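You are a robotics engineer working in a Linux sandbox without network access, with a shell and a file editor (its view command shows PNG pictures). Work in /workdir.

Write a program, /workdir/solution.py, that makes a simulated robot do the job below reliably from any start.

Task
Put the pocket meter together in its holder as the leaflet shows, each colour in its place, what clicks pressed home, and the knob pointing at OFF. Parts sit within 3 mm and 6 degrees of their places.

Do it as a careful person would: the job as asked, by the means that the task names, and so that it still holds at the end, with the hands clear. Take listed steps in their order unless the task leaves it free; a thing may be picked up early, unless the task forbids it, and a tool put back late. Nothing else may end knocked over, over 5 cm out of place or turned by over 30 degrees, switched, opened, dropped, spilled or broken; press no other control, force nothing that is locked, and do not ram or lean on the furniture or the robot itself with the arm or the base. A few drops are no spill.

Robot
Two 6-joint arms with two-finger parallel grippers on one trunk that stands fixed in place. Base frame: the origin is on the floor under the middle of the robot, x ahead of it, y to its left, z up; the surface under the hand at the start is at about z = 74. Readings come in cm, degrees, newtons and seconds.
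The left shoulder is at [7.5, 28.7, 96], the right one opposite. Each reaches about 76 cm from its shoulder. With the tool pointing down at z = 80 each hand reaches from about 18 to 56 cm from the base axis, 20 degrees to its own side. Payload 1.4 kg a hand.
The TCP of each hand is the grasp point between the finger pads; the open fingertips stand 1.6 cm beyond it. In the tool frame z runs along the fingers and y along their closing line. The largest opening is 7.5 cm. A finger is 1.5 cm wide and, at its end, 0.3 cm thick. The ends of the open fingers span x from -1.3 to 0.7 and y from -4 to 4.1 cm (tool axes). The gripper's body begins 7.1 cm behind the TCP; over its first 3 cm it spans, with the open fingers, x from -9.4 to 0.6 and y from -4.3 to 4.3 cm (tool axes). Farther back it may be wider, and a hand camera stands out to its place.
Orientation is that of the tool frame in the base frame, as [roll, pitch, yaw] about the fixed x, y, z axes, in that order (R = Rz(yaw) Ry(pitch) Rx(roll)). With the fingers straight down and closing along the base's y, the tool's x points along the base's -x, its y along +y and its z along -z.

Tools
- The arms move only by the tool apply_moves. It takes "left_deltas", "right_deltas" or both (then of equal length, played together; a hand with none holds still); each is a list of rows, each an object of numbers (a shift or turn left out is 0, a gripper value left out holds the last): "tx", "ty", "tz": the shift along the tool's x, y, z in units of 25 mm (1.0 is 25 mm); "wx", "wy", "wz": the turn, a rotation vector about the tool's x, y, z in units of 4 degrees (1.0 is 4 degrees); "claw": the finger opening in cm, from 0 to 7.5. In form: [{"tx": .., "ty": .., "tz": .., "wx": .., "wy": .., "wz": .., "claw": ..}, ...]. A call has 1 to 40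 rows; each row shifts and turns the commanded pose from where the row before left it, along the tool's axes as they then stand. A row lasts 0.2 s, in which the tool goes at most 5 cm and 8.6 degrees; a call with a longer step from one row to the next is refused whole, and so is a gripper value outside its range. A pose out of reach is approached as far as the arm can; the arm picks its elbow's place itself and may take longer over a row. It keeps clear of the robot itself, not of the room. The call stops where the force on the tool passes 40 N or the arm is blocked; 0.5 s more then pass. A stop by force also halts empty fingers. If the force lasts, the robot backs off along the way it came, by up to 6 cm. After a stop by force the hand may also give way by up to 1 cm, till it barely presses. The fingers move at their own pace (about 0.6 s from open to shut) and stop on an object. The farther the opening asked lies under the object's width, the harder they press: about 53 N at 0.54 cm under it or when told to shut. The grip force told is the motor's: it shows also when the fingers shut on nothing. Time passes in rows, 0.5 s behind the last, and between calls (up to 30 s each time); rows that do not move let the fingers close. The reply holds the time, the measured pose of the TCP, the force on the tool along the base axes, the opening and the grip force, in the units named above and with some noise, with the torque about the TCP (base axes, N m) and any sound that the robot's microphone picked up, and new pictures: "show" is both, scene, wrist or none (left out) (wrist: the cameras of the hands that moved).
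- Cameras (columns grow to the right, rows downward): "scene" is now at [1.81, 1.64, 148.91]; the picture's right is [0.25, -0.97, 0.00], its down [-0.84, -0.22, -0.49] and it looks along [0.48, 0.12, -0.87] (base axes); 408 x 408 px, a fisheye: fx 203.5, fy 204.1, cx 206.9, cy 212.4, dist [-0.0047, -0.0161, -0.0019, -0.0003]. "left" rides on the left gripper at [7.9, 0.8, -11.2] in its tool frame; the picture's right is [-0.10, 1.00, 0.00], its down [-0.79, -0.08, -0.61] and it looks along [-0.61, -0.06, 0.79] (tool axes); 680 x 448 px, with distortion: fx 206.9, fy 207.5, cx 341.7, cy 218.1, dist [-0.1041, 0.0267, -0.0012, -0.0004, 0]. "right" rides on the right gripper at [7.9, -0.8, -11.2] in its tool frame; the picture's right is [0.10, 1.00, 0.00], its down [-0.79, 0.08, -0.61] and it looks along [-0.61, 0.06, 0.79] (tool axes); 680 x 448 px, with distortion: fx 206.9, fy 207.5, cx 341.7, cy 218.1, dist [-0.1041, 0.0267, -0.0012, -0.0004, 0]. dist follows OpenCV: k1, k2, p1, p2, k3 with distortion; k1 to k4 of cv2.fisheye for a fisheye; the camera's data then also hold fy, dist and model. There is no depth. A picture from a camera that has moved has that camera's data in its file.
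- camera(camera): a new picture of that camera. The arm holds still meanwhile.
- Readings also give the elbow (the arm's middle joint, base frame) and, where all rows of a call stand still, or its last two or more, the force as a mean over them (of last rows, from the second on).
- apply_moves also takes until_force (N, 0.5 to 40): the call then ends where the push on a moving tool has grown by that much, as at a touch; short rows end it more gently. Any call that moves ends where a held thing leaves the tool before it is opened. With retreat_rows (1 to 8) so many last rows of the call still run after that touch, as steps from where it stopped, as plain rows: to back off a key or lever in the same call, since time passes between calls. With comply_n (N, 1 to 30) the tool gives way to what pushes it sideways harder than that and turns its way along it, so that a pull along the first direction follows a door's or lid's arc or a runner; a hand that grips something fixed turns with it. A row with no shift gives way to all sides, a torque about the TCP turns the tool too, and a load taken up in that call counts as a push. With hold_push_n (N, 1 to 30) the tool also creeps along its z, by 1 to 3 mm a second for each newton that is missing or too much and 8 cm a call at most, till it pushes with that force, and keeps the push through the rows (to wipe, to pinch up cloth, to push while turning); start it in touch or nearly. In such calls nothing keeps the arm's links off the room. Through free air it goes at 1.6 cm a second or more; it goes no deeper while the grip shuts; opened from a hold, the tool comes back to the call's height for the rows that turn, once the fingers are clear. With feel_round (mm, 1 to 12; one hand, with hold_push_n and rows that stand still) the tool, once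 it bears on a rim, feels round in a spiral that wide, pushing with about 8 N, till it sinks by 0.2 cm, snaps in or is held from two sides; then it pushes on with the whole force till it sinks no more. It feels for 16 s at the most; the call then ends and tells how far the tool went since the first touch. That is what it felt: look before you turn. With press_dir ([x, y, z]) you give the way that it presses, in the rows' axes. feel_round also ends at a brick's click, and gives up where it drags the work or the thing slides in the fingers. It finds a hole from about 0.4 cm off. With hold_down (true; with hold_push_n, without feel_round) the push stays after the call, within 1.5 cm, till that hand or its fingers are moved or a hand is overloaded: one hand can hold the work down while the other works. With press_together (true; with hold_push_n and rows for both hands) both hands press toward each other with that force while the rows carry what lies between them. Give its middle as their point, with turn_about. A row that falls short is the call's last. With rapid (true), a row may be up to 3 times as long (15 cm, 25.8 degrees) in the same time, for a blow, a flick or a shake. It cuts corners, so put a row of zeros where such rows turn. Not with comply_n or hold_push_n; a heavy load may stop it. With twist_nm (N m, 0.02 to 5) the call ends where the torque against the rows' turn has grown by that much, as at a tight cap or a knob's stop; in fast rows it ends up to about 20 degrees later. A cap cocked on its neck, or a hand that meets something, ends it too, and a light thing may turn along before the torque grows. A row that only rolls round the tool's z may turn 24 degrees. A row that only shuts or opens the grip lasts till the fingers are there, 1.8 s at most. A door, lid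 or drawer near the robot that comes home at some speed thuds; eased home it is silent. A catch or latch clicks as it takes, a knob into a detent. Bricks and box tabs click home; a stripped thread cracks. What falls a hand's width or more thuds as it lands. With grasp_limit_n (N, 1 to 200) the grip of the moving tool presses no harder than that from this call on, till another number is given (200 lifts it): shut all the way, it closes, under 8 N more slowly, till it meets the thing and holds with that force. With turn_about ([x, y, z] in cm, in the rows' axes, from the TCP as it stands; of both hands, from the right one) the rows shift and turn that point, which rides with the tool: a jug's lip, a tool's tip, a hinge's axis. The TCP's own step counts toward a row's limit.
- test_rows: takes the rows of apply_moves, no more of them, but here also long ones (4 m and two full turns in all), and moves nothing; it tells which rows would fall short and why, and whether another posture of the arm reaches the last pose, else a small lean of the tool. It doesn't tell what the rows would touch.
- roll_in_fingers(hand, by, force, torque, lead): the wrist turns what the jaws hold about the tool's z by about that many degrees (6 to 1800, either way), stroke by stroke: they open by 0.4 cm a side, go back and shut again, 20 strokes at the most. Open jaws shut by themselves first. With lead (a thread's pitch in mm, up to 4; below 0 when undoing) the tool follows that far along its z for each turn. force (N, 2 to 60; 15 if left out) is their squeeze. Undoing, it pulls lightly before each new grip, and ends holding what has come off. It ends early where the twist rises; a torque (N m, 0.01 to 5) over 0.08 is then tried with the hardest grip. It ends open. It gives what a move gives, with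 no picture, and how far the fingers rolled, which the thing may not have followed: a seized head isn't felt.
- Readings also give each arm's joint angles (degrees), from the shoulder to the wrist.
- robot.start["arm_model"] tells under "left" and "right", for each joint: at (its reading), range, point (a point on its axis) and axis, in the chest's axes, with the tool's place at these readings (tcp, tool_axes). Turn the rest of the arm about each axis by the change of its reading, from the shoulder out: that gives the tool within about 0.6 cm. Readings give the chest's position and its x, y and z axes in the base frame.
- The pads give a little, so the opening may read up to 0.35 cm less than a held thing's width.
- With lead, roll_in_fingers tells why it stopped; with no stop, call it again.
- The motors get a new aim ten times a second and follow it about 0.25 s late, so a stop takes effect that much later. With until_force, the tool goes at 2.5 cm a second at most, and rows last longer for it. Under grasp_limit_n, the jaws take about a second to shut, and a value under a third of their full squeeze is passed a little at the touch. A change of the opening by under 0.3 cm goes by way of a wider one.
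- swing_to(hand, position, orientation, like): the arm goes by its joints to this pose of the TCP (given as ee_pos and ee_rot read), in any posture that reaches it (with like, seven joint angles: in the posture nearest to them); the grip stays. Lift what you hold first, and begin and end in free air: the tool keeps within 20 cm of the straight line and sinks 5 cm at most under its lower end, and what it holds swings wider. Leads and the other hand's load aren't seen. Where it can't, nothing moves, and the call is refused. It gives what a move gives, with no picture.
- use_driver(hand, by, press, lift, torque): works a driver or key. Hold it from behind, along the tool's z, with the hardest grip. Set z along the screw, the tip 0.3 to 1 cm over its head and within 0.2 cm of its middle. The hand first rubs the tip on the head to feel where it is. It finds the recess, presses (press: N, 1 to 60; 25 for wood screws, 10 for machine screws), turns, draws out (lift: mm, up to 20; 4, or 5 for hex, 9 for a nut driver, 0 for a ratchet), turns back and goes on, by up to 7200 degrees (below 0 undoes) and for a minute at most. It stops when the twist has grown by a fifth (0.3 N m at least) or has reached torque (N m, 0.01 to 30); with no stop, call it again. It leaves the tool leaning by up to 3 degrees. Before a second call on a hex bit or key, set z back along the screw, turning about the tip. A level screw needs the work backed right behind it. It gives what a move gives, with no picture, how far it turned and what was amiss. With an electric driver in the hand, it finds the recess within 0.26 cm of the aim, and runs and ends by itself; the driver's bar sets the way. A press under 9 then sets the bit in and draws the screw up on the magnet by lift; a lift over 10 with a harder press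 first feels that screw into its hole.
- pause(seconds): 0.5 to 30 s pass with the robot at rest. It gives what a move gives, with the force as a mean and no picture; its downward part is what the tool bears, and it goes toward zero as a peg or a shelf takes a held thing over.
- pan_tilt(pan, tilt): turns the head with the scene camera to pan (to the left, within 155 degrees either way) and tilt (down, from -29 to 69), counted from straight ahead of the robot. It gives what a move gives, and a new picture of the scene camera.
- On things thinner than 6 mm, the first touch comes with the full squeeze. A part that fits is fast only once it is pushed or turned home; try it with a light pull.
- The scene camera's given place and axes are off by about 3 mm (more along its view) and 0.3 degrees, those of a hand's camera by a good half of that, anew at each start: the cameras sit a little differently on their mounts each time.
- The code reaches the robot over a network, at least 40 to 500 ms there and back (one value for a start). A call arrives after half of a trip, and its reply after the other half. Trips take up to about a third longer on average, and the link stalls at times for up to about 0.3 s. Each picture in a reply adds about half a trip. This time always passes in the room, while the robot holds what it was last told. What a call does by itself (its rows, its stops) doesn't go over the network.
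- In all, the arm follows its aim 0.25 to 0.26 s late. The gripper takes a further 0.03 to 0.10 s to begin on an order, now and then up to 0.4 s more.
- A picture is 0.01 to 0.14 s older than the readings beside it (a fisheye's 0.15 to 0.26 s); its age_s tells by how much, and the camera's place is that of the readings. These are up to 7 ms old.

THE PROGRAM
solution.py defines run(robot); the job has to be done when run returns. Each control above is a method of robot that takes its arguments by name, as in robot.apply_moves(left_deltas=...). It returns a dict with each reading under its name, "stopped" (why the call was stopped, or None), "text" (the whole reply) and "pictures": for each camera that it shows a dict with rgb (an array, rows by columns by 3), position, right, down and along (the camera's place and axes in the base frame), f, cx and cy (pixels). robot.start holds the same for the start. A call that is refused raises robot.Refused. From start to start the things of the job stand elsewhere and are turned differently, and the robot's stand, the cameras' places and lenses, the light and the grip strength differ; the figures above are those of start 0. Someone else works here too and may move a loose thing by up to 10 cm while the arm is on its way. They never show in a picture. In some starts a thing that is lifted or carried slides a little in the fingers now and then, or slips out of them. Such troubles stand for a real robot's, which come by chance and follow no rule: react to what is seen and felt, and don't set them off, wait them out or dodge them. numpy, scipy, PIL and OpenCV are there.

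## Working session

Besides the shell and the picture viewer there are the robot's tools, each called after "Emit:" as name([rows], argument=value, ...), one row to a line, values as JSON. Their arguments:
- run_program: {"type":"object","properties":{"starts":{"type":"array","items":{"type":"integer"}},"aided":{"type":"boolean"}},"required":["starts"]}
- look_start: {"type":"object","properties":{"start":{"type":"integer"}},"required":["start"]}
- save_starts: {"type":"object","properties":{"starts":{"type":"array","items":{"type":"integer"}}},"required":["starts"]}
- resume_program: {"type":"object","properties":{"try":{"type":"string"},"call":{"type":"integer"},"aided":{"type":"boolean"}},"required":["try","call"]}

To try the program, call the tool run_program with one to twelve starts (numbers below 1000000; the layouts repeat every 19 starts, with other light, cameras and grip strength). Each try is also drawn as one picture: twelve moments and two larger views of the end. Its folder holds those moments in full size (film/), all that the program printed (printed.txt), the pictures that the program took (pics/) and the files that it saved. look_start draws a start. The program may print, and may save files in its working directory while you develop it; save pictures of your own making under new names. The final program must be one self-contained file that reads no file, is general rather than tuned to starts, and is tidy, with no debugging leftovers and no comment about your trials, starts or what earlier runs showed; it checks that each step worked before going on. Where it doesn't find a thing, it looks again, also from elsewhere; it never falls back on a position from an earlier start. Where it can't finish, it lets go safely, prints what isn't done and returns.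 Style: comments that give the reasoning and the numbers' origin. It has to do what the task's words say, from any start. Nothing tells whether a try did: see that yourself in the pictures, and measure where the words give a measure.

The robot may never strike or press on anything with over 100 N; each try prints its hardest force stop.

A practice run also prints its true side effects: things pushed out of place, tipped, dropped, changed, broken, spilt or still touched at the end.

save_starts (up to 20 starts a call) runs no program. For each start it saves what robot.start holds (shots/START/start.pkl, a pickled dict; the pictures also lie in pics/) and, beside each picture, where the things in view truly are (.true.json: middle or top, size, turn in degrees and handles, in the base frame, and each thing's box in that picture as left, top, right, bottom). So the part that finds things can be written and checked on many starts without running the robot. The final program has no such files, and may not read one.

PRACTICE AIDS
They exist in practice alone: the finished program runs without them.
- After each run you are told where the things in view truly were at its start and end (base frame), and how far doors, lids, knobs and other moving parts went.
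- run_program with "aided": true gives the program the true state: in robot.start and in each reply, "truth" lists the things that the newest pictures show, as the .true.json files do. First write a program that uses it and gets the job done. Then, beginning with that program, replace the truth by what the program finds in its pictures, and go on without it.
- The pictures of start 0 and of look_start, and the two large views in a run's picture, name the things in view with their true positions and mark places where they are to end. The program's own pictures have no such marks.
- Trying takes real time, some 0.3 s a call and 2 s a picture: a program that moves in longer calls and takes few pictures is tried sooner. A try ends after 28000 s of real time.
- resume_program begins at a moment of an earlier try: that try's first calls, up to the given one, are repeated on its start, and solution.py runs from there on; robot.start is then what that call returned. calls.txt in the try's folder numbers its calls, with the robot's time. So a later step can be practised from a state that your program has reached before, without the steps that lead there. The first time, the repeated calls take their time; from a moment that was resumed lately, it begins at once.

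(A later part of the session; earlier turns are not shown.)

```bash
cd /workdir && cat src/d_vision.py src/e_arm.py
```

```text
# ---------------------------------------------------------------- pictures

# Brightness and two colour differences; these weigh more, as shade and glare change them less.
CHANNELS = np.array([[0.33, 0.34, 0.33], [0.8, -0.8, 0.0], [-0.4, -0.4, 0.8]], np.float32)
DAMPED = np.array([0.5, 1, 1], np.float32)
ACROSS = np.arange(-3.75, 4, 0.5)       # where, in pixels, an edge's expected profile is sampled


class View:
    """One picture, its lens, and the camera's pose (right, down, along), first as it was read."""

    def __init__(self, picture):
        self.rgb = np.asarray(picture['rgb'], np.float32)
        self.image = self.rgb @ CHANNELS.T
        self.focal = np.array([picture['f'], picture.get('fy', picture['f'])])
        self.centre = np.array([picture['cx'], picture['cy']])
        self.dist = np.asarray(picture['dist'], float)
        self.fisheye = picture['model'] == 'fisheye'
        self.T = np.eye(4)
        self.T[:3, :3] = Rotation.from_matrix(np.c_[picture['right'], picture['down'], picture['along']]).as_matrix()
        self.T[:3, 3] = picture['position']
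        self.riders = []        # (shape, pose in the camera's frame) of what moves with the camera
        self.shade = None

    def riding(self):
        return [(shape, self.T @ T) for shape, T in self.riders]

    def balance(self, bodies, about):
        """Takes out exposure and colour cast, going by what should be seen within 18 cm of a point."""
        steps = np.linspace(-18, 18, 25)
        points = about + np.array([(x, y, 0) for x in steps for y in steps])
        pixels = self.project(points)
        pixels = pixels[self.shows(pixels)]
        if len(pixels) > 40:
            _, colours, which = cast(bodies + self.riding(), self.T[:3, 3], self.rays(pixels))
            bright = (which < len(bodies)) & (np.nan_to_num(colours).min(1) > 75)
            if bright.sum() > 20:
                self.rgb = self.rgb / np.median(self.sample(self.rgb, pixels[None])[0, bright] / colours[bright], axis=0)
                self.rgb = self.rgb.astype(np.float32)
                self.image = self.rgb @ CHANNELS.T

    def bend(self, n):
        x, y = n[..., 0], n[..., 1]
        r2 = x * x + y * y
        if self.fisheye:
            angle = np.arctan(np.sqrt(r2) + 1e-9)
            return n * (angle * np.polyval([*self.dist[::-1], 1], angle ** 2) / (np.sqrt(r2) + 1e-9))[..., None]
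        k1, k2, p1, p2, k3 = self.dist
        scale = 1 + r2 * (k1 + r2 * (k2 + r2 * k3))
        return np.stack([x * scale + 2 * p1 * x * y + p2 * (r2 + 2 * x * x),
                         y * scale + 2 * p2 * x * y + p1 * (r2 + 2 * y * y)], -1)

    def project(self, points):
        local = apply(inv(self.T), points)
        return self.bend(local[..., :2] / np.maximum(local[..., 2:], 0.05)) * self.focal + self.centre

    def rays(self, pixels):
        K = np.array([[self.focal[0], 0, self.centre[0]], [0, self.focal[1], self.centre[1]], [0, 0, 1]])
        pixels = np.asarray(pixels, float).reshape(-1, 1, 2)
        if self.fisheye:
            n = cv2.fisheye.undistortPoints(pixels, K, self.dist)
        else:
            n = cv2.undistortPointsIter(pixels, K, self.dist, None, None, (cv2.TERM_CRITERIA_COUNT, 15, 0))
        rays = np.c_[n.reshape(-1, 2), np.ones(len(n))] @ self.T[:3, :3].T
        return rays / np.linalg.norm(rays, axis=1)[:, None]

    def on_level(self, pixels, z):
        rays = self.rays(pixels)
        return self.T[:3, 3] + rays * ((z - self.T[2, 3]) / rays[:, 2])[:, None]

    def shows(self, pixels, margin=4):
        """Inside the picture, and not in the hand cameras' far corners, which are smeared."""
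        size = np.array(self.rgb.shape[1::-1])
        return ((pixels > margin) & (pixels < size - 1 - margin)).all(-1) \
            & (np.linalg.norm((pixels - self.centre) / self.focal, axis=-1) < 1.45)

    def sample(self, image, pixels):
        """Values at a two-dimensional array of pixels."""
        return cv2.remap(image, pixels.astype(np.float32), None, cv2.INTER_LINEAR, borderMode=cv2.BORDER_REPLICATE)


class Trace:
    """Points on those edges of bodies[index] that a view should show, each with the change of
    colour that is expected across it."""

    def __init__(self, view, bodies, index):
        shape, T = bodies[index]
        eye = view.T[:3, 3]
        a, b, n1, n2 = shape.edges.transpose(1, 0, 2)
        to_eye = apply(inv(T), eye) - a
        front1, front2 = (to_eye * n1).sum(1) > 0, (to_eye * n2).sum(1) > 0
        outline_or_crease = (front1 != front2) | (front1 & ((n1 * n2).sum(1) < 0.8))
        length = np.linalg.norm(b - a, axis=1) * view.focal[0] / np.linalg.norm(to_eye, axis=1)
        ends = np.cumsum(length * outline_or_crease)
        spacing = max(1.5, np.sqrt(ends[-1]) / 12)      # pixels; big things need no dense trace
        marks = np.arange(spacing / 2, ends[-1], spacing)
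        edge = np.searchsorted(ends, marks)
        points = b[edge] + (a - b)[edge] * ((ends[edge] - marks) / length[edge])[:, None]
        world = apply(T, points)
        pixels = view.project(world)
        along = view.project(apply(T, points + 1e-3 * (b - a)[edge])) - pixels
        normal = np.c_[-along[:, 1], along[:, 0]] / (np.linalg.norm(along, axis=1)[:, None] + 1e-12)
        distance = np.linalg.norm(world - eye, axis=1)
        keep = np.flatnonzero(view.shows(pixels))
        keep = keep[cast(bodies, eye, (world[keep] - eye) / distance[keep, None])[0] > distance[keep] - 0.03]
        self.profile = np.zeros((0, len(ACROSS) - 1, 3))
        if len(keep):
            spots = pixels[keep, None] + normal[keep, None] * ACROSS[:, None]
            colours = cast(bodies, eye, view.rays(spots), view.shade)[1].reshape(len(keep), -1, 3)
            self.profile = np.nan_to_num(np.diff(colours @ CHANNELS.T, axis=1))
        clear = np.linalg.norm(self.profile[:, len(ACROSS) // 2 - 1], axis=1) > 12
        keep, self.profile = keep[clear], self.profile[clear]
        self.view, self.points, self.normal, self.pixels = view, points[keep], normal[keep], pixels[keep]
        self.edge = edge[keep]; self.solid = shape.owner[self.edge]  #DBG

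    def respond(self, T, reach):
        """Slides each expected profile across its edge, in half pixels to +-reach. Gives the shifts
        and how strongly the picture answers (1: just as expected)."""
        shifts = np.arange(-2 * reach, 2 * reach + 1) / 2
        self.pixels = self.view.project(apply(T, self.points))
        if not len(self.points):
            return shifts, np.zeros((0, len(shifts)))
        steps = np.arange(ACROSS[0] - reach, ACROSS[-1] + reach + 0.1, 0.5)
        seen = self.view.sample(self.view.image, self.pixels[:, None] + self.normal[:, None] * steps[:, None])
        taps = self.profile * np.exp(-0.5 * ((ACROSS[1:] - 0.25) / 2.0) ** 2)[:, None]

        def slide(change):
            windows = np.lib.stride_tricks.sliding_window_view(change, taps.shape[1], axis=1)
            return gaussian_filter1d(np.einsum('nsck,nkc->ns', windows, taps), 1.0, axis=1, mode='nearest')

        # The same done to the expected profile, blurred as the lens does (about 0.8 px), gives the
        # answer's proper height, and how far neighbouring edges pull its peak aside.
        ideal = slide(gaussian_filter1d(np.pad(self.profile, ((0, 0), (4, 4), (0, 0))), 1.6, axis=1))
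        self.strength = np.sqrt(np.maximum(ideal[:, 4], 1e-6))
        self.pull = 0.5 * peak_between(ideal[:, 3], ideal[:, 4], ideal[:, 5])
        return shifts, slide(np.diff(seen, axis=1)) / self.strength[:, None] ** 2

    def measure(self, T, reach):
        """Finds each edge within reach: sets where it lies along its normal, and its weight."""
        shifts, answer = self.respond(T, reach)
        self.found = self.weight = self.answer = np.zeros(len(answer))
        if not len(answer):
            return
        inner = answer[:, 1:-1]
        peaks = (inner > answer[:, :-2]) & (inner >= answer[:, 2:])
        merit = np.where(peaks, np.minimum(inner, 1.0 + 0.1 * inner) * np.exp(-(shifts[1:-1] / reach) ** 2), 0)
        best, rows = merit.argmax(1) + 1, np.arange(len(answer))
        shift = shifts[best] + 0.5 * peak_between(*(answer[rows, best + k] for k in (-1, 0, 1))) - self.pull
        self.found = (self.pixels * self.normal).sum(1) + shift
        self.answer = np.where(merit.max(1) > 0, answer[rows, best], 0)
        # Edges of under about 30 grey levels (strength 13) count for less; so do weak answers.
        self.weight = np.clip(self.answer * self.strength / 13, 0, 1) ** 2 * np.clip(self.answer * 3 - 0.45, 0, 1)

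    def misses(self, T):
        return self.found - (self.view.project(apply(T, self.points)) * self.normal).sum(1)

    def slopes(self, T, about):
        """Pixels along each normal for a shift (cm) of the body and a turn (degrees) about a point."""
        world = apply(T, self.points)
        pixels = self.view.project(world)
        shift = np.stack([((self.view.project(world + 1e-3 * e) - pixels) * self.normal).sum(1) / 1e-3
                          for e in np.eye(3)], 1)
        return np.c_[shift, np.radians(np.cross(world - about, shift))]

    def score(self, T):
        """The share of the expected edges that the picture shows within about half a pixel."""
        self.measure(T, 2)
        if len(self.points) < 6:
            return 0.0
        weight = np.minimum(self.strength / 20, 1)
        good = np.clip(self.answer * 2, 0, 1) * np.exp(-0.5 * (self.misses(T) / 0.7) ** 2)
        return float(good @ weight / weight.sum())


def peak_between(left, middle, right):
    """The top of a parabola through three values, in steps from the middle one."""
    return np.clip(0.5 * (right - left) / np.maximum(2 * middle - left - right, 1e-9), -1.5, 1.5)


class Thing:
    """Something of known shape, with its pose and the covariance of that (cm, degrees)."""

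    def __init__(self, name, T, sigma=(1e-3,) * 6):
        self.name, self.shape, self.T = name, SHAPES[name], T
        self.spread = np.diag(np.square(sigma))
        if name in ROUND:
            self.spread[5, 5] = 1e-6
        self.score, self.points = 0.0, 0        # how well the last picture showed it, on how many edge points
        self.trust = 0.0                        # how clearly it was found: 0.9 will do, 1.2 is beyond doubt
        self.seated = self.clicked = self.missed = False


def bodies_of(things):
    return [(thing.shape, thing.T) for thing in things]


def adjust(view, things, scenery, camera=None, rounds=((6, 4), (3, 2, 2))):
    """Fits things to their edges by robust least squares, each held to its pose by its spread, and
    the view too if camera gives a pose and a spread for it. Sets new poses, spreads and scores."""
    movers = things + [view] * bool(camera)
    priors = [(thing.T, thing.spread) for thing in things] + [camera] * bool(camera)
    stiff = block_diag(*[np.linalg.inv(spread) for _, spread in priors])
    for reaches in rounds:
        bodies = bodies_of(things + scenery) + view.riding()
        traces = [Trace(view, bodies, i) for i in range(len(things))]
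        for reach in reaches:
            for trace, thing in zip(traces, things):
                trace.measure(thing.T, reach)
            J = block_diag(*[trace.slopes(thing.T, thing.T[:3, 3]) for trace, thing in zip(traces, things)])
            if camera:
                J = np.c_[J, -np.vstack([trace.slopes(thing.T, view.T[:3, 3]) for trace, thing in zip(traces, things)])]
            miss = np.concatenate([trace.misses(thing.T) for trace, thing in zip(traces, things)])
            weight = np.concatenate([trace.weight for trace in traces])
            off = np.concatenate([gap(mover.T, T) for mover, (T, _) in zip(movers, priors)])
            step = np.zeros(len(off))
            for width in np.geomspace(reach, max(0.4, reach / 6), 6):
                # Neighbouring points err together, so each counts as if it were good to 0.6 px only.
                w = weight / (1 + ((miss - J @ step) / width) ** 2) ** 2 / 0.6 ** 2
                information = J.T @ (J * w[:, None]) + stiff
                step = np.linalg.solve(information, J.T @ (w * miss) - stiff @ off)
            for mover, own in zip(movers, step.reshape(-1, 6)):
                mover.T = nudge(mover.T, own)
    spread = np.linalg.inv(information)
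    for i, mover in enumerate(movers):
        mover.spread = spread[6 * i:6 * i + 6, 6 * i:6 * i + 6]
    for trace, thing in zip(traces, things):
        thing.score, thing.points = trace.score(thing.T), len(trace.points)


def misfit(view, bodies, around):
    """How badly the bodies' colours match the picture, over a grid that covers some points."""
    pixels = view.project(around)
    steps = [np.linspace(low, high, 50) for low, high in zip(pixels.min(0), pixels.max(0))]
    pixels = np.stack(np.meshgrid(*steps), -1).reshape(-1, 2)
    colours = cast(bodies + view.riding(), view.T[:3, 3], view.rays(pixels))[1] @ CHANNELS.T
    apart = np.linalg.norm((view.sample(view.image, pixels[None])[0] - colours) * DAMPED, axis=1)
    return np.nansum(np.minimum(apart, 80) * view.shows(pixels))


def hunt(view, known, shape, turns, centre, reach):
    """Looks within reach of a point for spots that the shape, turned in one of the given ways,
    explains better than the known bodies do. Gives (merit, pose), best first; the pose is only
    known up to a shift along the line of sight."""
    eye = view.T[:3, 3]
    distance = norm(centre - eye)
    cell = max(0.8 * distance / view.focal[0], shape.radius / 22)
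    half = int((shape.radius + shape.size[2] * 0.5) / cell) + 3
    span = int(reach / cell)
    steps = cell * np.arange(-span - half, span + half + 1)
    grid = centre + np.stack(np.meshgrid(steps, steps, [0], indexing='ij'), -1)[:, :, 0]
    rays = (grid - eye) / np.linalg.norm(grid - eye, axis=-1, keepdims=True)
    pixels = view.project(grid)
    depth, expected, _ = cast(known + view.riding(), eye, rays.reshape(-1, 3))
    depth = depth.reshape(grid.shape[:2])
    usable = view.shows(pixels) & (depth > 0.6 * np.linalg.norm(grid - eye, axis=-1))
    if shape.size[2] < 10:      # only tall things show against the unknown room
        usable &= np.isfinite(depth)
    seen, expected = view.sample(view.rgb, pixels), np.nan_to_num(expected, nan=128).reshape(grid.shape)
    if shape.radius < 4:
        # Shade and glare are what a small thing's surroundings have in common; hidden spots vote both ways.
        light = np.where(usable[..., None], 100 * seen / (expected + 1), 100 + 50 * (-1) ** np.arange(len(grid))[:, None])
        seen = seen * 100 / cv2.medianBlur(light.clip(55, 160).astype(np.uint8), 4 * half + 1)
    seen = seen @ CHANNELS.T * DAMPED
    unexplained = np.linalg.norm(seen - expected @ CHANNELS.T * DAMPED, axis=-1)
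    palette = np.unique([s.colour * shade for s in shape.solids for shade in (1, 0.6)], axis=0) @ CHANNELS.T * DAMPED
    apart = np.linalg.norm(seen - palette[:, None, None], axis=-1)
< truncated lines 269-339 >
....arctan2(y, x))
    M = flat(0, 0, 0, -pan) @ wrist
    pitch, yaw, roll = np.arctan2(-M[2, 0], M[0, 0]), np.arcsin(np.clip(M[1, 0], -1, 1)), np.arctan2(-M[1, 2], M[1, 1])
    out, up = np.hypot(x, y) - 2 - 7.4 * np.cos(pitch), z + 7.4 * np.sin(pitch)
    fold = np.arccos(np.clip((out ** 2 + up ** 2 - UPPER_ARM ** 2 - FOREARM ** 2) / (2 * UPPER_ARM * FOREARM), -1, 1))
    lift = np.arctan2(out, up) - np.arctan2(FOREARM * np.sin(fold), UPPER_ARM + FOREARM * np.cos(fold))
    return np.r_[-sign * pan, np.degrees([lift, fold + BEND, pitch + np.pi / 2 - lift - fold - BEND,
                                         np.pi / 2 + sign * yaw, -sign * roll])]


def slopes(function, x):
    """How a pose changes with each of the numbers that it depends on."""
    T = function(x)
    return np.array([gap(function(x + 0.01 * e), T) / 0.01 for e in np.eye(len(x))]).T


def hand(xyz, yaw=0.0, lean=0.0):
    """A pose of the tool: fingers down, tips leaning out towards yaw, the camera on the other side."""
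    return flat(*xyz, yaw) @ pose(turn=(0, 180 - lean, 0))


def hand_bodies(width):
    return [(SHAPES[side], flat(0, side * width / 2, 0)) for side in SIDES] + [(SHAPES['palm'], np.eye(4))]


def raised(T, by):
    return flat(0, 0, by) @ T


def eased(count):
    """Shares of a way, for a move that starts and ends gently."""
    s = np.arange(1, count + 1) / count
    return s - 0.6 * np.sin(2 * np.pi * s) / (2 * np.pi)


class Interrupted(Exception):
    """A move did not go as commanded."""


class Dropped(Interrupted):
    """The load has left the fingers."""


class Arm:
    """One arm. Poses that go in and out are true ones, as far as its camera has taught it."""

    def __init__(self, robot, side):
        self.robot, self.side, self.sign = robot, side, 1 if side == 'left' else -1
        self.errors, self.spread = np.zeros(15), np.diag(ERROR_SIZES ** 2)
        self.sag, self.drag = SAG.copy(), np.zeros(6)       # drag: friction beyond what was expected
        self.angles = np.delete(robot.start[side + '_joint angles'], 2)
        self.held = self.grip = None    # the thing in the fingers, and its pose in the tool's frame
        self.snapped = False            # whether the last thing heard was a part clicking home
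        self.astray = False             # whether a move has fallen short since the last swing
        self.take(robot.start)
        self.aim, self.seen_at = forward(self.sign, self.motors), self.angles
        self.mount = self.find_mount(View(robot.start['pictures'][side]))

    def find_mount(self, view):
        """The camera's pose in the tool's frame, corrected by where the fingers show."""
        view.T = inv(self.aim) @ view.T
        fingers = [Thing(side, flat(0, side * self.width / 2, 0)) for side in SIDES]
        backdrop = Thing('table', pose((0, 0, 12), (180, 0, 0)))
        adjust(view, fingers, [Thing('palm', np.eye(4)), backdrop], (view.T, 0.2 ** 2 * np.eye(6)))
        log('mount', self.side, view.T[:3, 3], mean_score(fingers))  #DBG
        return view.T

    def bodies(self):
        """Hand and load in the tool's frame."""
        return hand_bodies(self.width) + ([(self.held.shape, self.grip)] if self.held else [])

    # ---- readings and true poses

    def take(self, reply):
        """Notes a reply. The joint angles are rounded to 0.1 degrees, so the tool's place refines them."""
        self.listen(reply)
        q = np.delete(reply[self.side + '_joint angles'], 2)
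        weighted = 5 * slopes(lambda q: forward(self.sign, q), q)[:3]
        miss = 5 * (reply[self.side + '_ee_pos'] - forward(self.sign, q)[:3, 3])
        self.motors = q + np.linalg.solve(weighted.T @ weighted + np.eye(6), weighted.T @ miss)
        self.angles = np.clip(self.angles, self.motors - PLAY, self.motors + PLAY)
        self.width = reply[self.side + '_gripper_width']
        self.reply = reply  #DBG

    def listen(self, reply):
        for sound in re.findall('snap|pop', reply.get('heard', '')):
            self.snapped = sound == 'snap'

    def fade(self, q):
        return np.exp(-0.5 * (norm(q - self.seen_at) / 20) ** 2)

    def place(self, q=None, errors=None):
        """The tool's true pose, now or at other joint angles."""
        errors = self.errors if errors is None else errors
        q = self.angles if q is None else q
        return nudge(pose(errors[6:9]) @ forward(self.sign, q + errors[:6]), errors[9:] * self.fade(q))

    def load(self):
        return self.place() @ self.grip

    def joints(self, T):
        """The joint angles at which the tool truly has the pose T."""
        T = pose(-self.errors[6:9]) @ T
        rest = self.errors[9:] * self.fade(inverse(self.sign, T) - self.errors[:6])
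        return inverse(self.sign, nudge(T, -rest)) - self.errors[:6]

    def room(self, T):
        """Degrees left to the nearest joint limit. None are left where camera or gripper would come
        near the space that the robot keeps free round its stand (x < 19, z < 87 as read)."""
        q = self.joints(T)
        x, _, z = apply(forward(self.sign, q), [self.mount[:3, 3], (-9.4, 4.3, -7.1), (-9.4, -4.3, -7.1)]).T
        return min((q - LIMITS[:, 0]).min(), (LIMITS[:, 1] - q).min()) if ((x > 20.5) | (z > 88.2)).all() else -5.0

    def picture(self):
        """A picture, the camera's expected pose and its covariance: the first half of a Kalman step."""
        reply = self.robot.camera(camera=self.side)
        self.listen(reply)
        view = View(reply['pictures'][self.side])
        keep = np.r_[np.ones(9), np.full(6, self.fade(self.angles))]
        self.errors, self.spread = self.errors * keep, self.spread * np.outer(keep, keep)
        self.spread[9:, 9:] += np.diag(REST ** 2 * (1.1 - keep[9:] ** 2))
        self.seen_at = self.angles
        self.effect = slopes(lambda errors: self.place(errors=errors) @ self.mount, self.errors)
        view.T, view.spread = self.place() @ self.mount, self.effect @ self.spread @ self.effect.T
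        view.riders = [(shape, inv(self.mount) @ T) for shape, T in self.bodies()]
        return view

    def learn(self, view):
        """The second half: takes in where the picture puts the camera."""
        expected = self.effect @ self.spread @ self.effect.T
        gain = self.spread @ self.effect.T @ np.linalg.inv(expected)
        for _ in range(2):
            self.errors = self.errors + gain @ gap(view.T, self.place() @ self.mount)
        self.spread = self.spread - gain @ (expected - view.spread) @ gain.T

    # ---- moving

    def send(self, commands, claw=None, **options):
        """Commands the motors through angles, one set a row, or more rows where a step is too long."""
        rows, aims = [], []
        commands = [np.r_[q[:PITCH], np.clip(q, *LIMITS.T)[PITCH:]] for q in commands]
        for aim in [forward(self.sign, q) for q in commands] or [self.aim]:
            step = gap(aim, self.aim)
            count = int(max(norm(step[:3]) / 4.8, norm(step[3:]) / 8.3)) + 1
            for _ in range(count):
                local = np.r_[step[:3] @ self.aim[:3, :3] / 2.5, step[3:] @ self.aim[:3, :3] / 4] / count
                rows.append(dict(zip(('tx', 'ty', 'tz', 'wx', 'wy', 'wz'), map(float, local.round(6)))))
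                self.aim = nudge(self.aim, step / count)
                aims.append(self.aim)
        if claw is not None:
            rows[0]['claw'] = float(np.clip(claw, 0, 7.5))
        for first in range(0, len(rows), 40):
            reply = self.robot.apply_moves(**{self.side + '_deltas': rows[first:first + 40]}, **options)
            self.take(reply)
            if reply['stopped']:
                self.aim = forward(self.sign, self.motors)      # a stop sets the command to the reading
                raise (Dropped if 'left the tool' in reply['stopped'] else Interrupted)(reply['stopped'])
            short = re.search(r'out of reach.*?row (\d+)', reply['text'])
            if short:       # the call has ended at that row, and its command stands
                self.aim, self.astray = aims[first + int(short[1]) - 1], True
                raise Interrupted('a pose was out of reach')

    def swing(self, T):
        """Through free air by the robot's own planner; this also tells the command anew."""
        q = self.joints(T)
        aim = forward(self.sign, q)
        angles = Rotation.from_matrix(aim[:3, :3]).as_euler('xyz', degrees=True)
        self.take(self.robot.swing_to(hand=self.side, position=aim[:3, 3].tolist(), orientation=angles.tolist(),
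                                      like=np.insert(q, 2, 0).tolist()))
        self.aim, self.angles, self.astray = aim, self.motors, False

    def friction(self):
        """The shoulder's friction grows with the load that it bears."""
        return FRICTION + self.drag + 0.96 * (np.sin(np.radians(self.motors[LIFT])) - 0.7) * ONLY_LIFT

    def follow(self, path, free=True, **options):
        """Takes the joints through a list of angles. One that is to turn is commanded ahead by its
        friction. The others get the command at which friction holds them best, and so do all at the
        end of a move through free air; what that move is missed by is made good in later ones."""
        before, sense, commands = self.angles, np.zeros(6), []
        for last, q in zip([before] + path + path[-1:], path + path[-1:] * 2):
            sense = np.clip(sense + (q - last) / 0.05, -1, 1)
            commands.append(q + self.sag + sense * self.friction() + TRAILING * (q - last))
        self.send(commands + [q + self.sag] * free, **options)
        self.angles = np.where(np.abs(sense) == 1, self.motors, self.angles)
        miss = q - self.angles
        log('    follow', self.side, len(commands), 'step', q - before, 'miss', miss, 'sag', self.sag, 'drag', self.drag)  #DBG
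        if free and np.abs(miss).max() < 2.5:       # a greater miss is no matter of friction
            stuck = (np.ptp([before] + path, axis=0) < 1.5) & (np.abs(self.angles - before) < 0.05)     # it lacked more than it shows
            lack = np.clip(miss + stuck * sense * SCATTER, -0.8, 0.8) * (np.abs(sense) == 1)
            self.sag = np.clip(self.sag + 0.2 * lack, SAG - 1, SAG + 1)
            self.drag = np.clip(self.drag + 0.12 * lack * sense, -0.6 * FRICTION, FRICTION)

    def line(self, start, end, pace):
        """Joint angles along a straight way, at most `pace` cm a row. The hand turns about the
        upright in the sense that the wrist's range allows, so that a level load stays level.
        Where that turn would swing the wrist out of reach, the way bows inwards or upwards."""
        q0, q1 = self.joints(start), self.joints(end)
        between = [forward(self.sign, q0 + s * (q1 - q0)) for s in np.linspace(0, 1, 7)]
        yaw = sum(yaw_of(b @ inv(a)) for a, b in zip(between, between[1:]))
        yaw += wrap(yaw_of(end @ inv(start)) - yaw)
        step = gap(nudge(end, np.array([0, 0, 0, 0, 0, -yaw])), start)
        count = int(1.6 * max(norm(step[:3]) / pace, np.hypot(norm(step[3:]), yaw) / (2 * pace))) + 1
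        inwards = (shoulder(self.sign) - start[:3, 3]) * (1, 1, 0)
        bows = [size * way for size in (0, 2, 4, 7, 10) for way in (inwards / norm(inwards), -DOWN)]
        for bow in bows * int(abs(yaw) > 10) + bows[:1]:
            poses = [nudge(nudge(start, s * step), np.r_[bow * np.sin(np.pi * s), 0, 0, s * yaw]) for s in eased(count)]
            if min(map(self.room, poses)) > min(2, self.room(start) - 0.5, self.room(end) - 0.5):
                break
        return [self.joints(T) for T in poses]

    def through(self, poses, pace=4.0, **options):
        """Straight from pose to pose. A joint that would turn by less than it scatters is left alone."""
        q = self.angles
        path = [q for a, b in zip([self.place()] + poses, poses) for q in self.line(a, b, pace)]
        needed = np.ptp([q] + path, axis=0) > 1.5 * SCATTER
        self.follow([np.where(needed, angles, q) for angles in path], **options)

    def turns_to(self, T, frame, heading):
        """The turns of shoulder and wrist that bring a frame on the tool to T's place and, if it is
        off by more than `heading` degrees, to its yaw. The elbow, which scatters most, has no part."""
        q = self.angles
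        J, miss = slopes(lambda q: self.place(q) @ frame, q), gap(T, self.place() @ frame)
        rows, joints = [0, 1, 2, 5], [LIFT, PITCH, YAW, ROLL]
        count = 4 if abs(miss[5]) > heading else 3
        turns = np.zeros(6)
        turns[joints[:count]] = np.linalg.solve(J[np.ix_(rows[:count], joints[:count])], miss[rows[:count]])
        return turns, np.abs(turns) * np.linalg.norm(J[:3], axis=0)

    def trim(self, T, frame, within, heading, rise=np.inf):
        """Pulses single joints, each till what it can put right is under `within` cm (the shoulder:
        under `rise`). The others stay put meanwhile. Tells whether anything had to move."""
        for count in range(10):
            turns, shifts = self.turns_to(T, frame, heading)
            limits = np.array([np.inf, rise, np.inf, within, within, 0]) * (1 + 0.1 * count)
            log('   trim', turns, shifts)  #DBG
            if not (shifts > limits).any():
                break
            self.follow([self.angles + turns * (shifts > limits)])
        return count > 0

    def push(self, about, force):
        """How far beyond the angles `about` the motors must be commanded to push with a force."""
        return force @ slopes(self.place, about)[:3] / np.radians(1) / STIFFNESS

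    def sink(self, T, entry, force):
        """Lowers the load to T and pushes lightly. Till the load is past `entry` the shoulder turns alone,
        which can't scatter it sideways; then the wrist keeps its way straight. Gives the angles at T."""
        q = self.angles
        J = slopes(lambda q: self.place(q) @ self.grip, q)[:3]
        inside = q + ONLY_LIFT * (T[2, 3] + max(entry - 0.15, 0) - self.load()[2, 3]) / J[2, LIFT]
        home = inside.copy()
        home[[LIFT, PITCH]] += np.linalg.lstsq(J[:, [LIFT, PITCH]], gap(T, self.place(inside) @ self.grip)[:3], rcond=None)[0]
        stops = [q, inside, home, home + self.push(home, force * DOWN) * ONLY_LIFT]
        self.follow([q for a, b in zip(stops, stops[1:]) for q in np.linspace(a, b, int(abs(b - a)[LIFT] / 0.3) + 2)[1:]], False)
        return home

    def press(self, about, force):
        push, start = self.push(about, force), inverse(self.sign, self.aim)
        end = about + self.sag + push + np.clip(push / 0.1, -1, 1) * self.friction()
        with contextlib.suppress(Interrupted):      # the jolt of a part that shoots home may stop the call
            self.send(list(np.linspace(start, end, 5)[1:]) + [end] * 2)

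    def ease(self):
        """Takes a push off but for what friction holds, some 4 N: the least pull would undo a click."""
        self.send([self.angles + self.sag])

    def claw(self, width, **options):
        self.send([], width, **options)
```

```bash
cd /workdir && cat src/f_bench.py
```

```text
# ---------------------------------------------------------------- what lies where

LYING = (0.3, 0.3, 0.02, 0.3, 0.3, 10)                  # doubt about a new pose on a known support
LEANING = (0.3, 0.3, 0.1, 2.5, 2.5, 10)                 # and on an uneven one
CREEP = np.diag(np.square((0.01, 0.01, 0.001, 0.01, 0.01, 0.1)))       # added between two pictures


class Failure(Exception):
    """A step can't be done."""


def upright_turns(name):
    period = 15 if name in ROUND else 180 if name in TWO_WAY else 360
    return [flat(0, 0, 0, yaw) for yaw in range(0, period, 15)]


def heights(bodies, points, sense=1):
    """The top of the bodies over points, or (sense -1) their underside; infinite beside them."""
    eye = np.r_[points.mean(0)[:2], TABLE + sense * 3000]
    rays = np.c_[points[:, :2], np.full(len(points), TABLE)] - eye
    rays /= np.linalg.norm(rays, axis=1)[:, None]
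    return eye[2] + rays[:, 2] * cast(bodies, eye, rays)[0]


def underside(shape, T):
    steps = np.arange(-shape.radius, shape.radius, max(0.15, shape.radius / 25))
    points = apply(T, shape.middle) + np.stack(np.meshgrid(steps, steps, [0]), -1).reshape(-1, 3)
    points[:, 2] = heights([(shape, T)], points, -1)
    return points[np.isfinite(points[:, 2])]


def lift_to_rest(shape, T, bodies):
    """By how much a shape must rise to rest on the bodies; it takes the lowest place within 2 mm."""
    points = underside(shape, T)
    return min((heights(bodies, points + (x, y, 0)).clip(TABLE) - points[:, 2]).max()
               for x in (-0.2, 0, 0.2) for y in (-0.2, 0, 0.2))


def tip_to_rest(shape, T, bodies):
    """A pose tipped as weight tips the shape on the bodies: till it lies on that facet of their
    convex hull which is under its middle."""
    points, middle = underside(shape, T), apply(T, shape.middle)
    points[:, 2] = heights(bodies, points).clip(TABLE) - points[:, 2]
    facets = ConvexHull(np.vstack([points, np.r_[middle[:2], points[:, 2].min() - 1]])).equations
    facets = facets[facets[:, 2] > 0.5]
    normal = facets[np.argmax((facets[:, :2] @ middle[:2] + facets[:, 3]) / facets[:, 2]), :3]
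    return pose(middle, np.degrees(np.cross(normal, DOWN))) @ pose(-middle) @ T


class Bench:
    """The things on the table. Its frame is the base frame as the scene camera places the holder."""

    def __init__(self):
        self.things = {'table': Thing('table', flat(40, 0, TABLE))}

    def __getitem__(self, name):
        return self.things[name]

    def but(self, *names):
        return [thing for name, thing in self.things.items() if name not in names and not thing.missed]

    def find_furniture(self, view, name, centre, reach):
        """Holder, parts boards and leaflet stand on the table and roughly face the robot."""
        shape, others = SHAPES[name], self.but(name)
        turns = [flat(0, 0, 0, yaw) for yaw in range(-30, 31, 6)]
        for merit, T in hunt(view, bodies_of(others), shape, turns, np.r_[centre[:2], TABLE + shape.middle[2]], reach)[:1]:
            thing = Thing(name, T, (1, 1, 1e-3, 1e-3, 1e-3, 5))
            adjust(view, [thing], others, rounds=((4, 3), (2, 2)))
            log('furniture', name, merit, thing.score, thing.T[:3, 3], yaw_of(thing.T))  #DBG
            if thing.score > 0.4:
                # The scene camera is good to some 3 mm and a degree between neighbouring things.
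                thing.spread = np.diag(np.square((0.3, 0.3, 1e-3, 1e-3, 1e-3, 1.5)))
                self.things[name] = thing

    def furnish(self, view):
        """Enters the furniture that a picture of the scene camera shows; tells whether that is all."""
        view.balance(bodies_of(self.but()), np.array([40, 20, TABLE]))
        if 'holder' not in self.things:
            self.find_furniture(view, 'holder', np.array([45, 8]), 22)
        if 'holder' in self.things:
            holder = self['holder']
            holder.spread, self['table'].T = 1e-6 * np.eye(6), holder.T
            # The parts boards lie to the holder's right and left, and the leaflet stands behind it.
            for name, side, reach in (('mat', (-3, -17, 0), 12), ('tray', (-3, 17, 0), 12), ('leaflet', (29, 4, 0), 20)):
                if name not in self.things:
                    self.find_furniture(view, name, apply(holder.T, side), reach)
        return all(name in self.things for name in FURNITURE + ('leaflet',))

    def trust(self, name):
        return self[name].trust if name in self.things and not self[name].missed else 0.0

    def seated(self, name):
        return name in self.things and self[name].seated

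    def clearance(self, points):
        """How far some points keep from all things, at least."""
        return min((apply(inv(thing.T), points) @ thing.shape.hull[:, :3].T + thing.shape.hull[:, 3]).max(1).min()
                   for thing in self.things.values())

    def loose(self):
        return [thing for thing in self.but() if thing.name in ON_MAT + ON_TRAY and not thing.seated]

    def set_down(self, view, name, T, tipping=False):
        """Moves a pose along the line of sight until the part rests on what stands fast."""
        shape = SHAPES[name]
        fast = bodies_of(self.but(name, *[thing.name for thing in self.loose()]))
        T = tip_to_rest(shape, T, fast) if tipping else T
        for _ in range(3):
            sight = apply(T, shape.middle) - view.T[:3, 3]
            T = pose(sight * lift_to_rest(shape, T, fast) / sight[2]) @ T
        return T

    def find(self, view, name, centre, reach):
        """Searches a picture for a part within reach of a point on the table, and enters it."""
        shape, others = SHAPES[name], self.but(name)
        loose = bodies_of([thing for thing in self.loose() if thing.name != name])
        home = self['tray' if name in ON_TRAY else 'mat']
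        found = []
        for merit, T in hunt(view, bodies_of(others), shape, upright_turns(name), np.r_[centre[:2], home.T[2, 3] + 0.8 + shape.middle[2]], reach):
            # Off its own parts board a find has to be twice as clear.
            at_home = (np.abs(apply(inv(home.T), T[:3, 3])) < home.shape.size / 2)[:2].all()
            found.append((merit if at_home else merit / 2, T))
        tried = []
        for merit, T in sorted(found, key=lambda entry: -entry[0])[:20]:
            if len(tried) == 5 or merit < 0.55 * max([m for m, _ in tried], default=0):
                break
            T = self.set_down(view, name, T)
            sight = apply(T, shape.middle) - view.T[:3, 3]
            if cast(loose, view.T[:3, 3], sight[None] / norm(sight))[2][0] < 0 \
                    and all(norm(gap(T, t.T)[:2]) > 0.6 or abs(gap(T, t.T)[5]) > 25 for _, t in tried):
                tried.append((merit, Thing(name, T, LYING)))
                adjust(view, [tried[-1][1]], others, rounds=((4, 3), (2, 2)))
        if not tried:
            log('find', name, 'nothing')  #DBG
            return False
        merit, best = max(tried, key=lambda entry: entry[1].score + entry[0])
        best = self.settle(view, best)
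        log('find', name, 'merit', merit, 'score', best.score, best.points, best.T[:3, 3], yaw_of(best.T), tilt_of(best.T), np.round([(m, t.score) for m, t in tried], 2).tolist())  #DBG
        best.trust = best.score + merit
        if best.score < 0.5 or best.trust < max(0.9, self.trust(name)):
            return False
        self.things[name] = best
        return True

    def settle(self, view, best):
        """Tries whether a part leans on something, or lies the other way round."""
        name, others, thing = best.name, self.but(best.name), best
        if name in ON_MAT and best.points > 60 and (best.score < 0.7 or tilt_of(best.T) > 3):
            for reaches in ((6, 4), (4, 3), (3, 2)):
                thing = Thing(name, self.set_down(view, name, thing.T, tipping=True), LEANING)
                adjust(view, [thing], others, rounds=(reaches,))
            log('  tipped', name, best.score, thing.score, tilt_of(thing.T), rotvec(thing.T @ flat(0, 0, 0, -yaw_of(thing.T))), apply(thing.T, thing.shape.middle))  #DBG
            if thing.score > best.score + (0.1 if tilt_of(best.T) < 3 else -0.1):
                best = thing
        if name not in ROUND + TWO_WAY:
            flipped = best.T @ flat(*2 * best.shape.middle[:2], 0, 180)
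            around = apply(best.T, best.shape.points)
            if misfit(view, bodies_of(others) + [(best.shape, flipped)], around) < misfit(view, bodies_of(others + [best]), around):
                best = Thing(name, flipped, LYING if tilt_of(flipped) < 3 else LEANING)
                adjust(view, [best], others, rounds=((4, 3), (2, 2)))
        return best

    def align(self, view):
        """Coarse: moves the view so that the furniture appears where it stands."""
        best, start = (-1, view.T), view.T
        for name in sorted(FURNITURE, key=lambda name: norm(self[name].T[:3, 3] - start[:3, 3]))[:2]:
            view.T, thing = start, self[name]
            for _, T in hunt(view, bodies_of([self['table']]), thing.shape, [flat(0, 0, 0, yaw_of(thing.T) + a) for a in range(-12, 13, 4)],
                             apply(thing.T, thing.shape.middle), 7)[:1]:
                view.T = thing.T @ inv(T) @ start
                copies = [Thing(name, self[name].T, (0.2, 0.2, 1e-3, 1e-3, 1e-3, 1)) for name in FURNITURE]
                adjust(view, copies, self.but(*FURNITURE), (view.T, np.diag(np.square((2, 2, 2, 4, 4, 4)))), ((12, 8), (5, 3)))
                best = max(best, (mean_score(copies), view.T), key=lambda entry: entry[0])
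        view.T = best[1]

    def look(self, arm, push=0):
        """Takes a picture with a hand's camera and corrects the arm and the things in view. A push
        bends the arm by about 0.25 mm a newton, which it must not learn."""
        view = arm.picture()
        view.T, spread = camera = raised(view.T, 0.025 * push), view.spread + bool(push) * np.diag(np.square(2 * REST))
        view.balance(bodies_of(self.but()), apply(arm.place(), (0, 0, 4)) * (1, 1, 0) + (0, 0, TABLE))
        near = [thing for thing in self.but('table', 'leaflet')
                if norm(thing.T[:3, 3] - view.T[:3, 3]) < 24 + 2 * thing.shape.radius]
        # How far the picture may lie from what is expected, in pixels at 20 cm.
        doubt = view.focal[0] * np.sqrt(np.trace(spread[:3, :3]) / 400 + np.radians(1) ** 2 * np.trace(spread[3:, 3:]))
        fits = []
        for coarse in (doubt > 10, doubt <= 10):
            view.T, copies = camera[0], [copy.copy(thing) for thing in near]
            for thing in copies:
                thing.spread = thing.spread + CREEP * (thing.name != 'holder')
            if coarse:
                self.align(view)
            adjust(view, copies, self.but(*[thing.name for thing in near]), camera,
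                   ((9, 6), (4, 3), (2, 2)) if doubt > 3 else ((5, 3), (2, 2)))
            fits.append((mean_score([thing for thing in copies if thing.name in FURNITURE or thing.seated]), view.T, view.spread, copies))
            log('look', arm.side, 'doubt', doubt, 'score', fits[-1][0], 'off', gap(view.T @ inv(arm.mount), camera[0] @ inv(arm.mount)), {t.name: (round(t.score, 2), t.points) for t in copies if t.score < 0.55 and t.points > 9})  #DBG
            if fits[-1][0] > 0.62:      # a right fit shows three quarters of the edges or so
                break
        score, view.T, view.spread, copies = max(fits, key=lambda fit: fit[0])
        if score < 0.4:
            return None
        self.things.update({thing.name: thing for thing in copies})
        if not push:
            arm.learn(view)
        self.review(view, [thing for thing in copies if thing.name not in FURNITURE], arm.place()[:3, 3])
        return view

    def review(self, view, things, tcp):
        """Looks for parts that are not where they were: first nudged, then moved by up to 11 cm.
        Under the fingers' shade white looks like grey, so there a part stays unless it shows elsewhere."""
        for old in things:
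            if old.score > 0.5 or old.points < 25:
                continue
            if old.seated:
                thing = Thing(old.name, old.T, (0.1, 0.1, 0.2, 2, 2, 2))
                adjust(view, [thing], self.but(old.name), rounds=((5, 3), (2, 2)))
                log('review seated', old.name, old.score, thing.score, gap(thing.T, old.T))  #DBG
                if thing.score > max(0.55, old.score + 0.12):
                    old.T, old.spread = thing.T, thing.spread
                continue
            thing = Thing(old.name, old.T, LYING if tilt_of(old.T) < 3 else LEANING)
            adjust(view, [thing], self.but(old.name), rounds=((7, 4), (3, 2)))
            thing = self.settle(view, thing)
            log('review', old.name, old.score, thing.score, gap(thing.T, old.T))  #DBG
            if thing.score > max(0.55, old.score + 0.1):
                thing.trust, self.things[old.name] = old.trust, thing
            elif old.score < 0.33:
                old.missed = True
                self.find(view, old.name, old.T[:3, 3], 11)
                old.missed = norm(apply(old.T, old.shape.middle) - tcp) > 4

    def fit_load(self, view, arm, sigma):
        """Measures the held part against the camera, with a doubt `sigma` along level axes: x along
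        the pads, y across them and z upright. Gives it as a thing in the tool's frame."""
        tool, riders = view.T @ inv(arm.mount), view.riders
        thing = Thing(arm.held.name, tool @ arm.grip)
        level = np.c_[np.cross(tool[:3, 1], DOWN), tool[:3, 1], DOWN]
        axes = block_diag(level, level)
        thing.spread = axes @ np.diag(np.square(sigma)) @ axes.T
        view.riders = riders[:3]
        # The fingers leave a quarter to a half of the light between them; 3 cm away all is back.
        darkest = min(0.2 + 0.07 * arm.width, 0.45)
        view.shade = lambda points: np.interp(apply(inv(tool), points)[:, 0], (0, 1, 3), (darkest, 0.58, 1))
        adjust(view, [thing], self.but(), rounds=((6, 4), (3, 2), (2,)) if max(sigma) > 3 else ((3, 2), (2,)))
        view.riders, view.shade, thing.T = riders, None, inv(tool) @ thing.T
        return thing


def mean_score(things):
    return sum(thing.score * thing.points for thing in things) / max(sum(thing.points for thing in things), 30)
```

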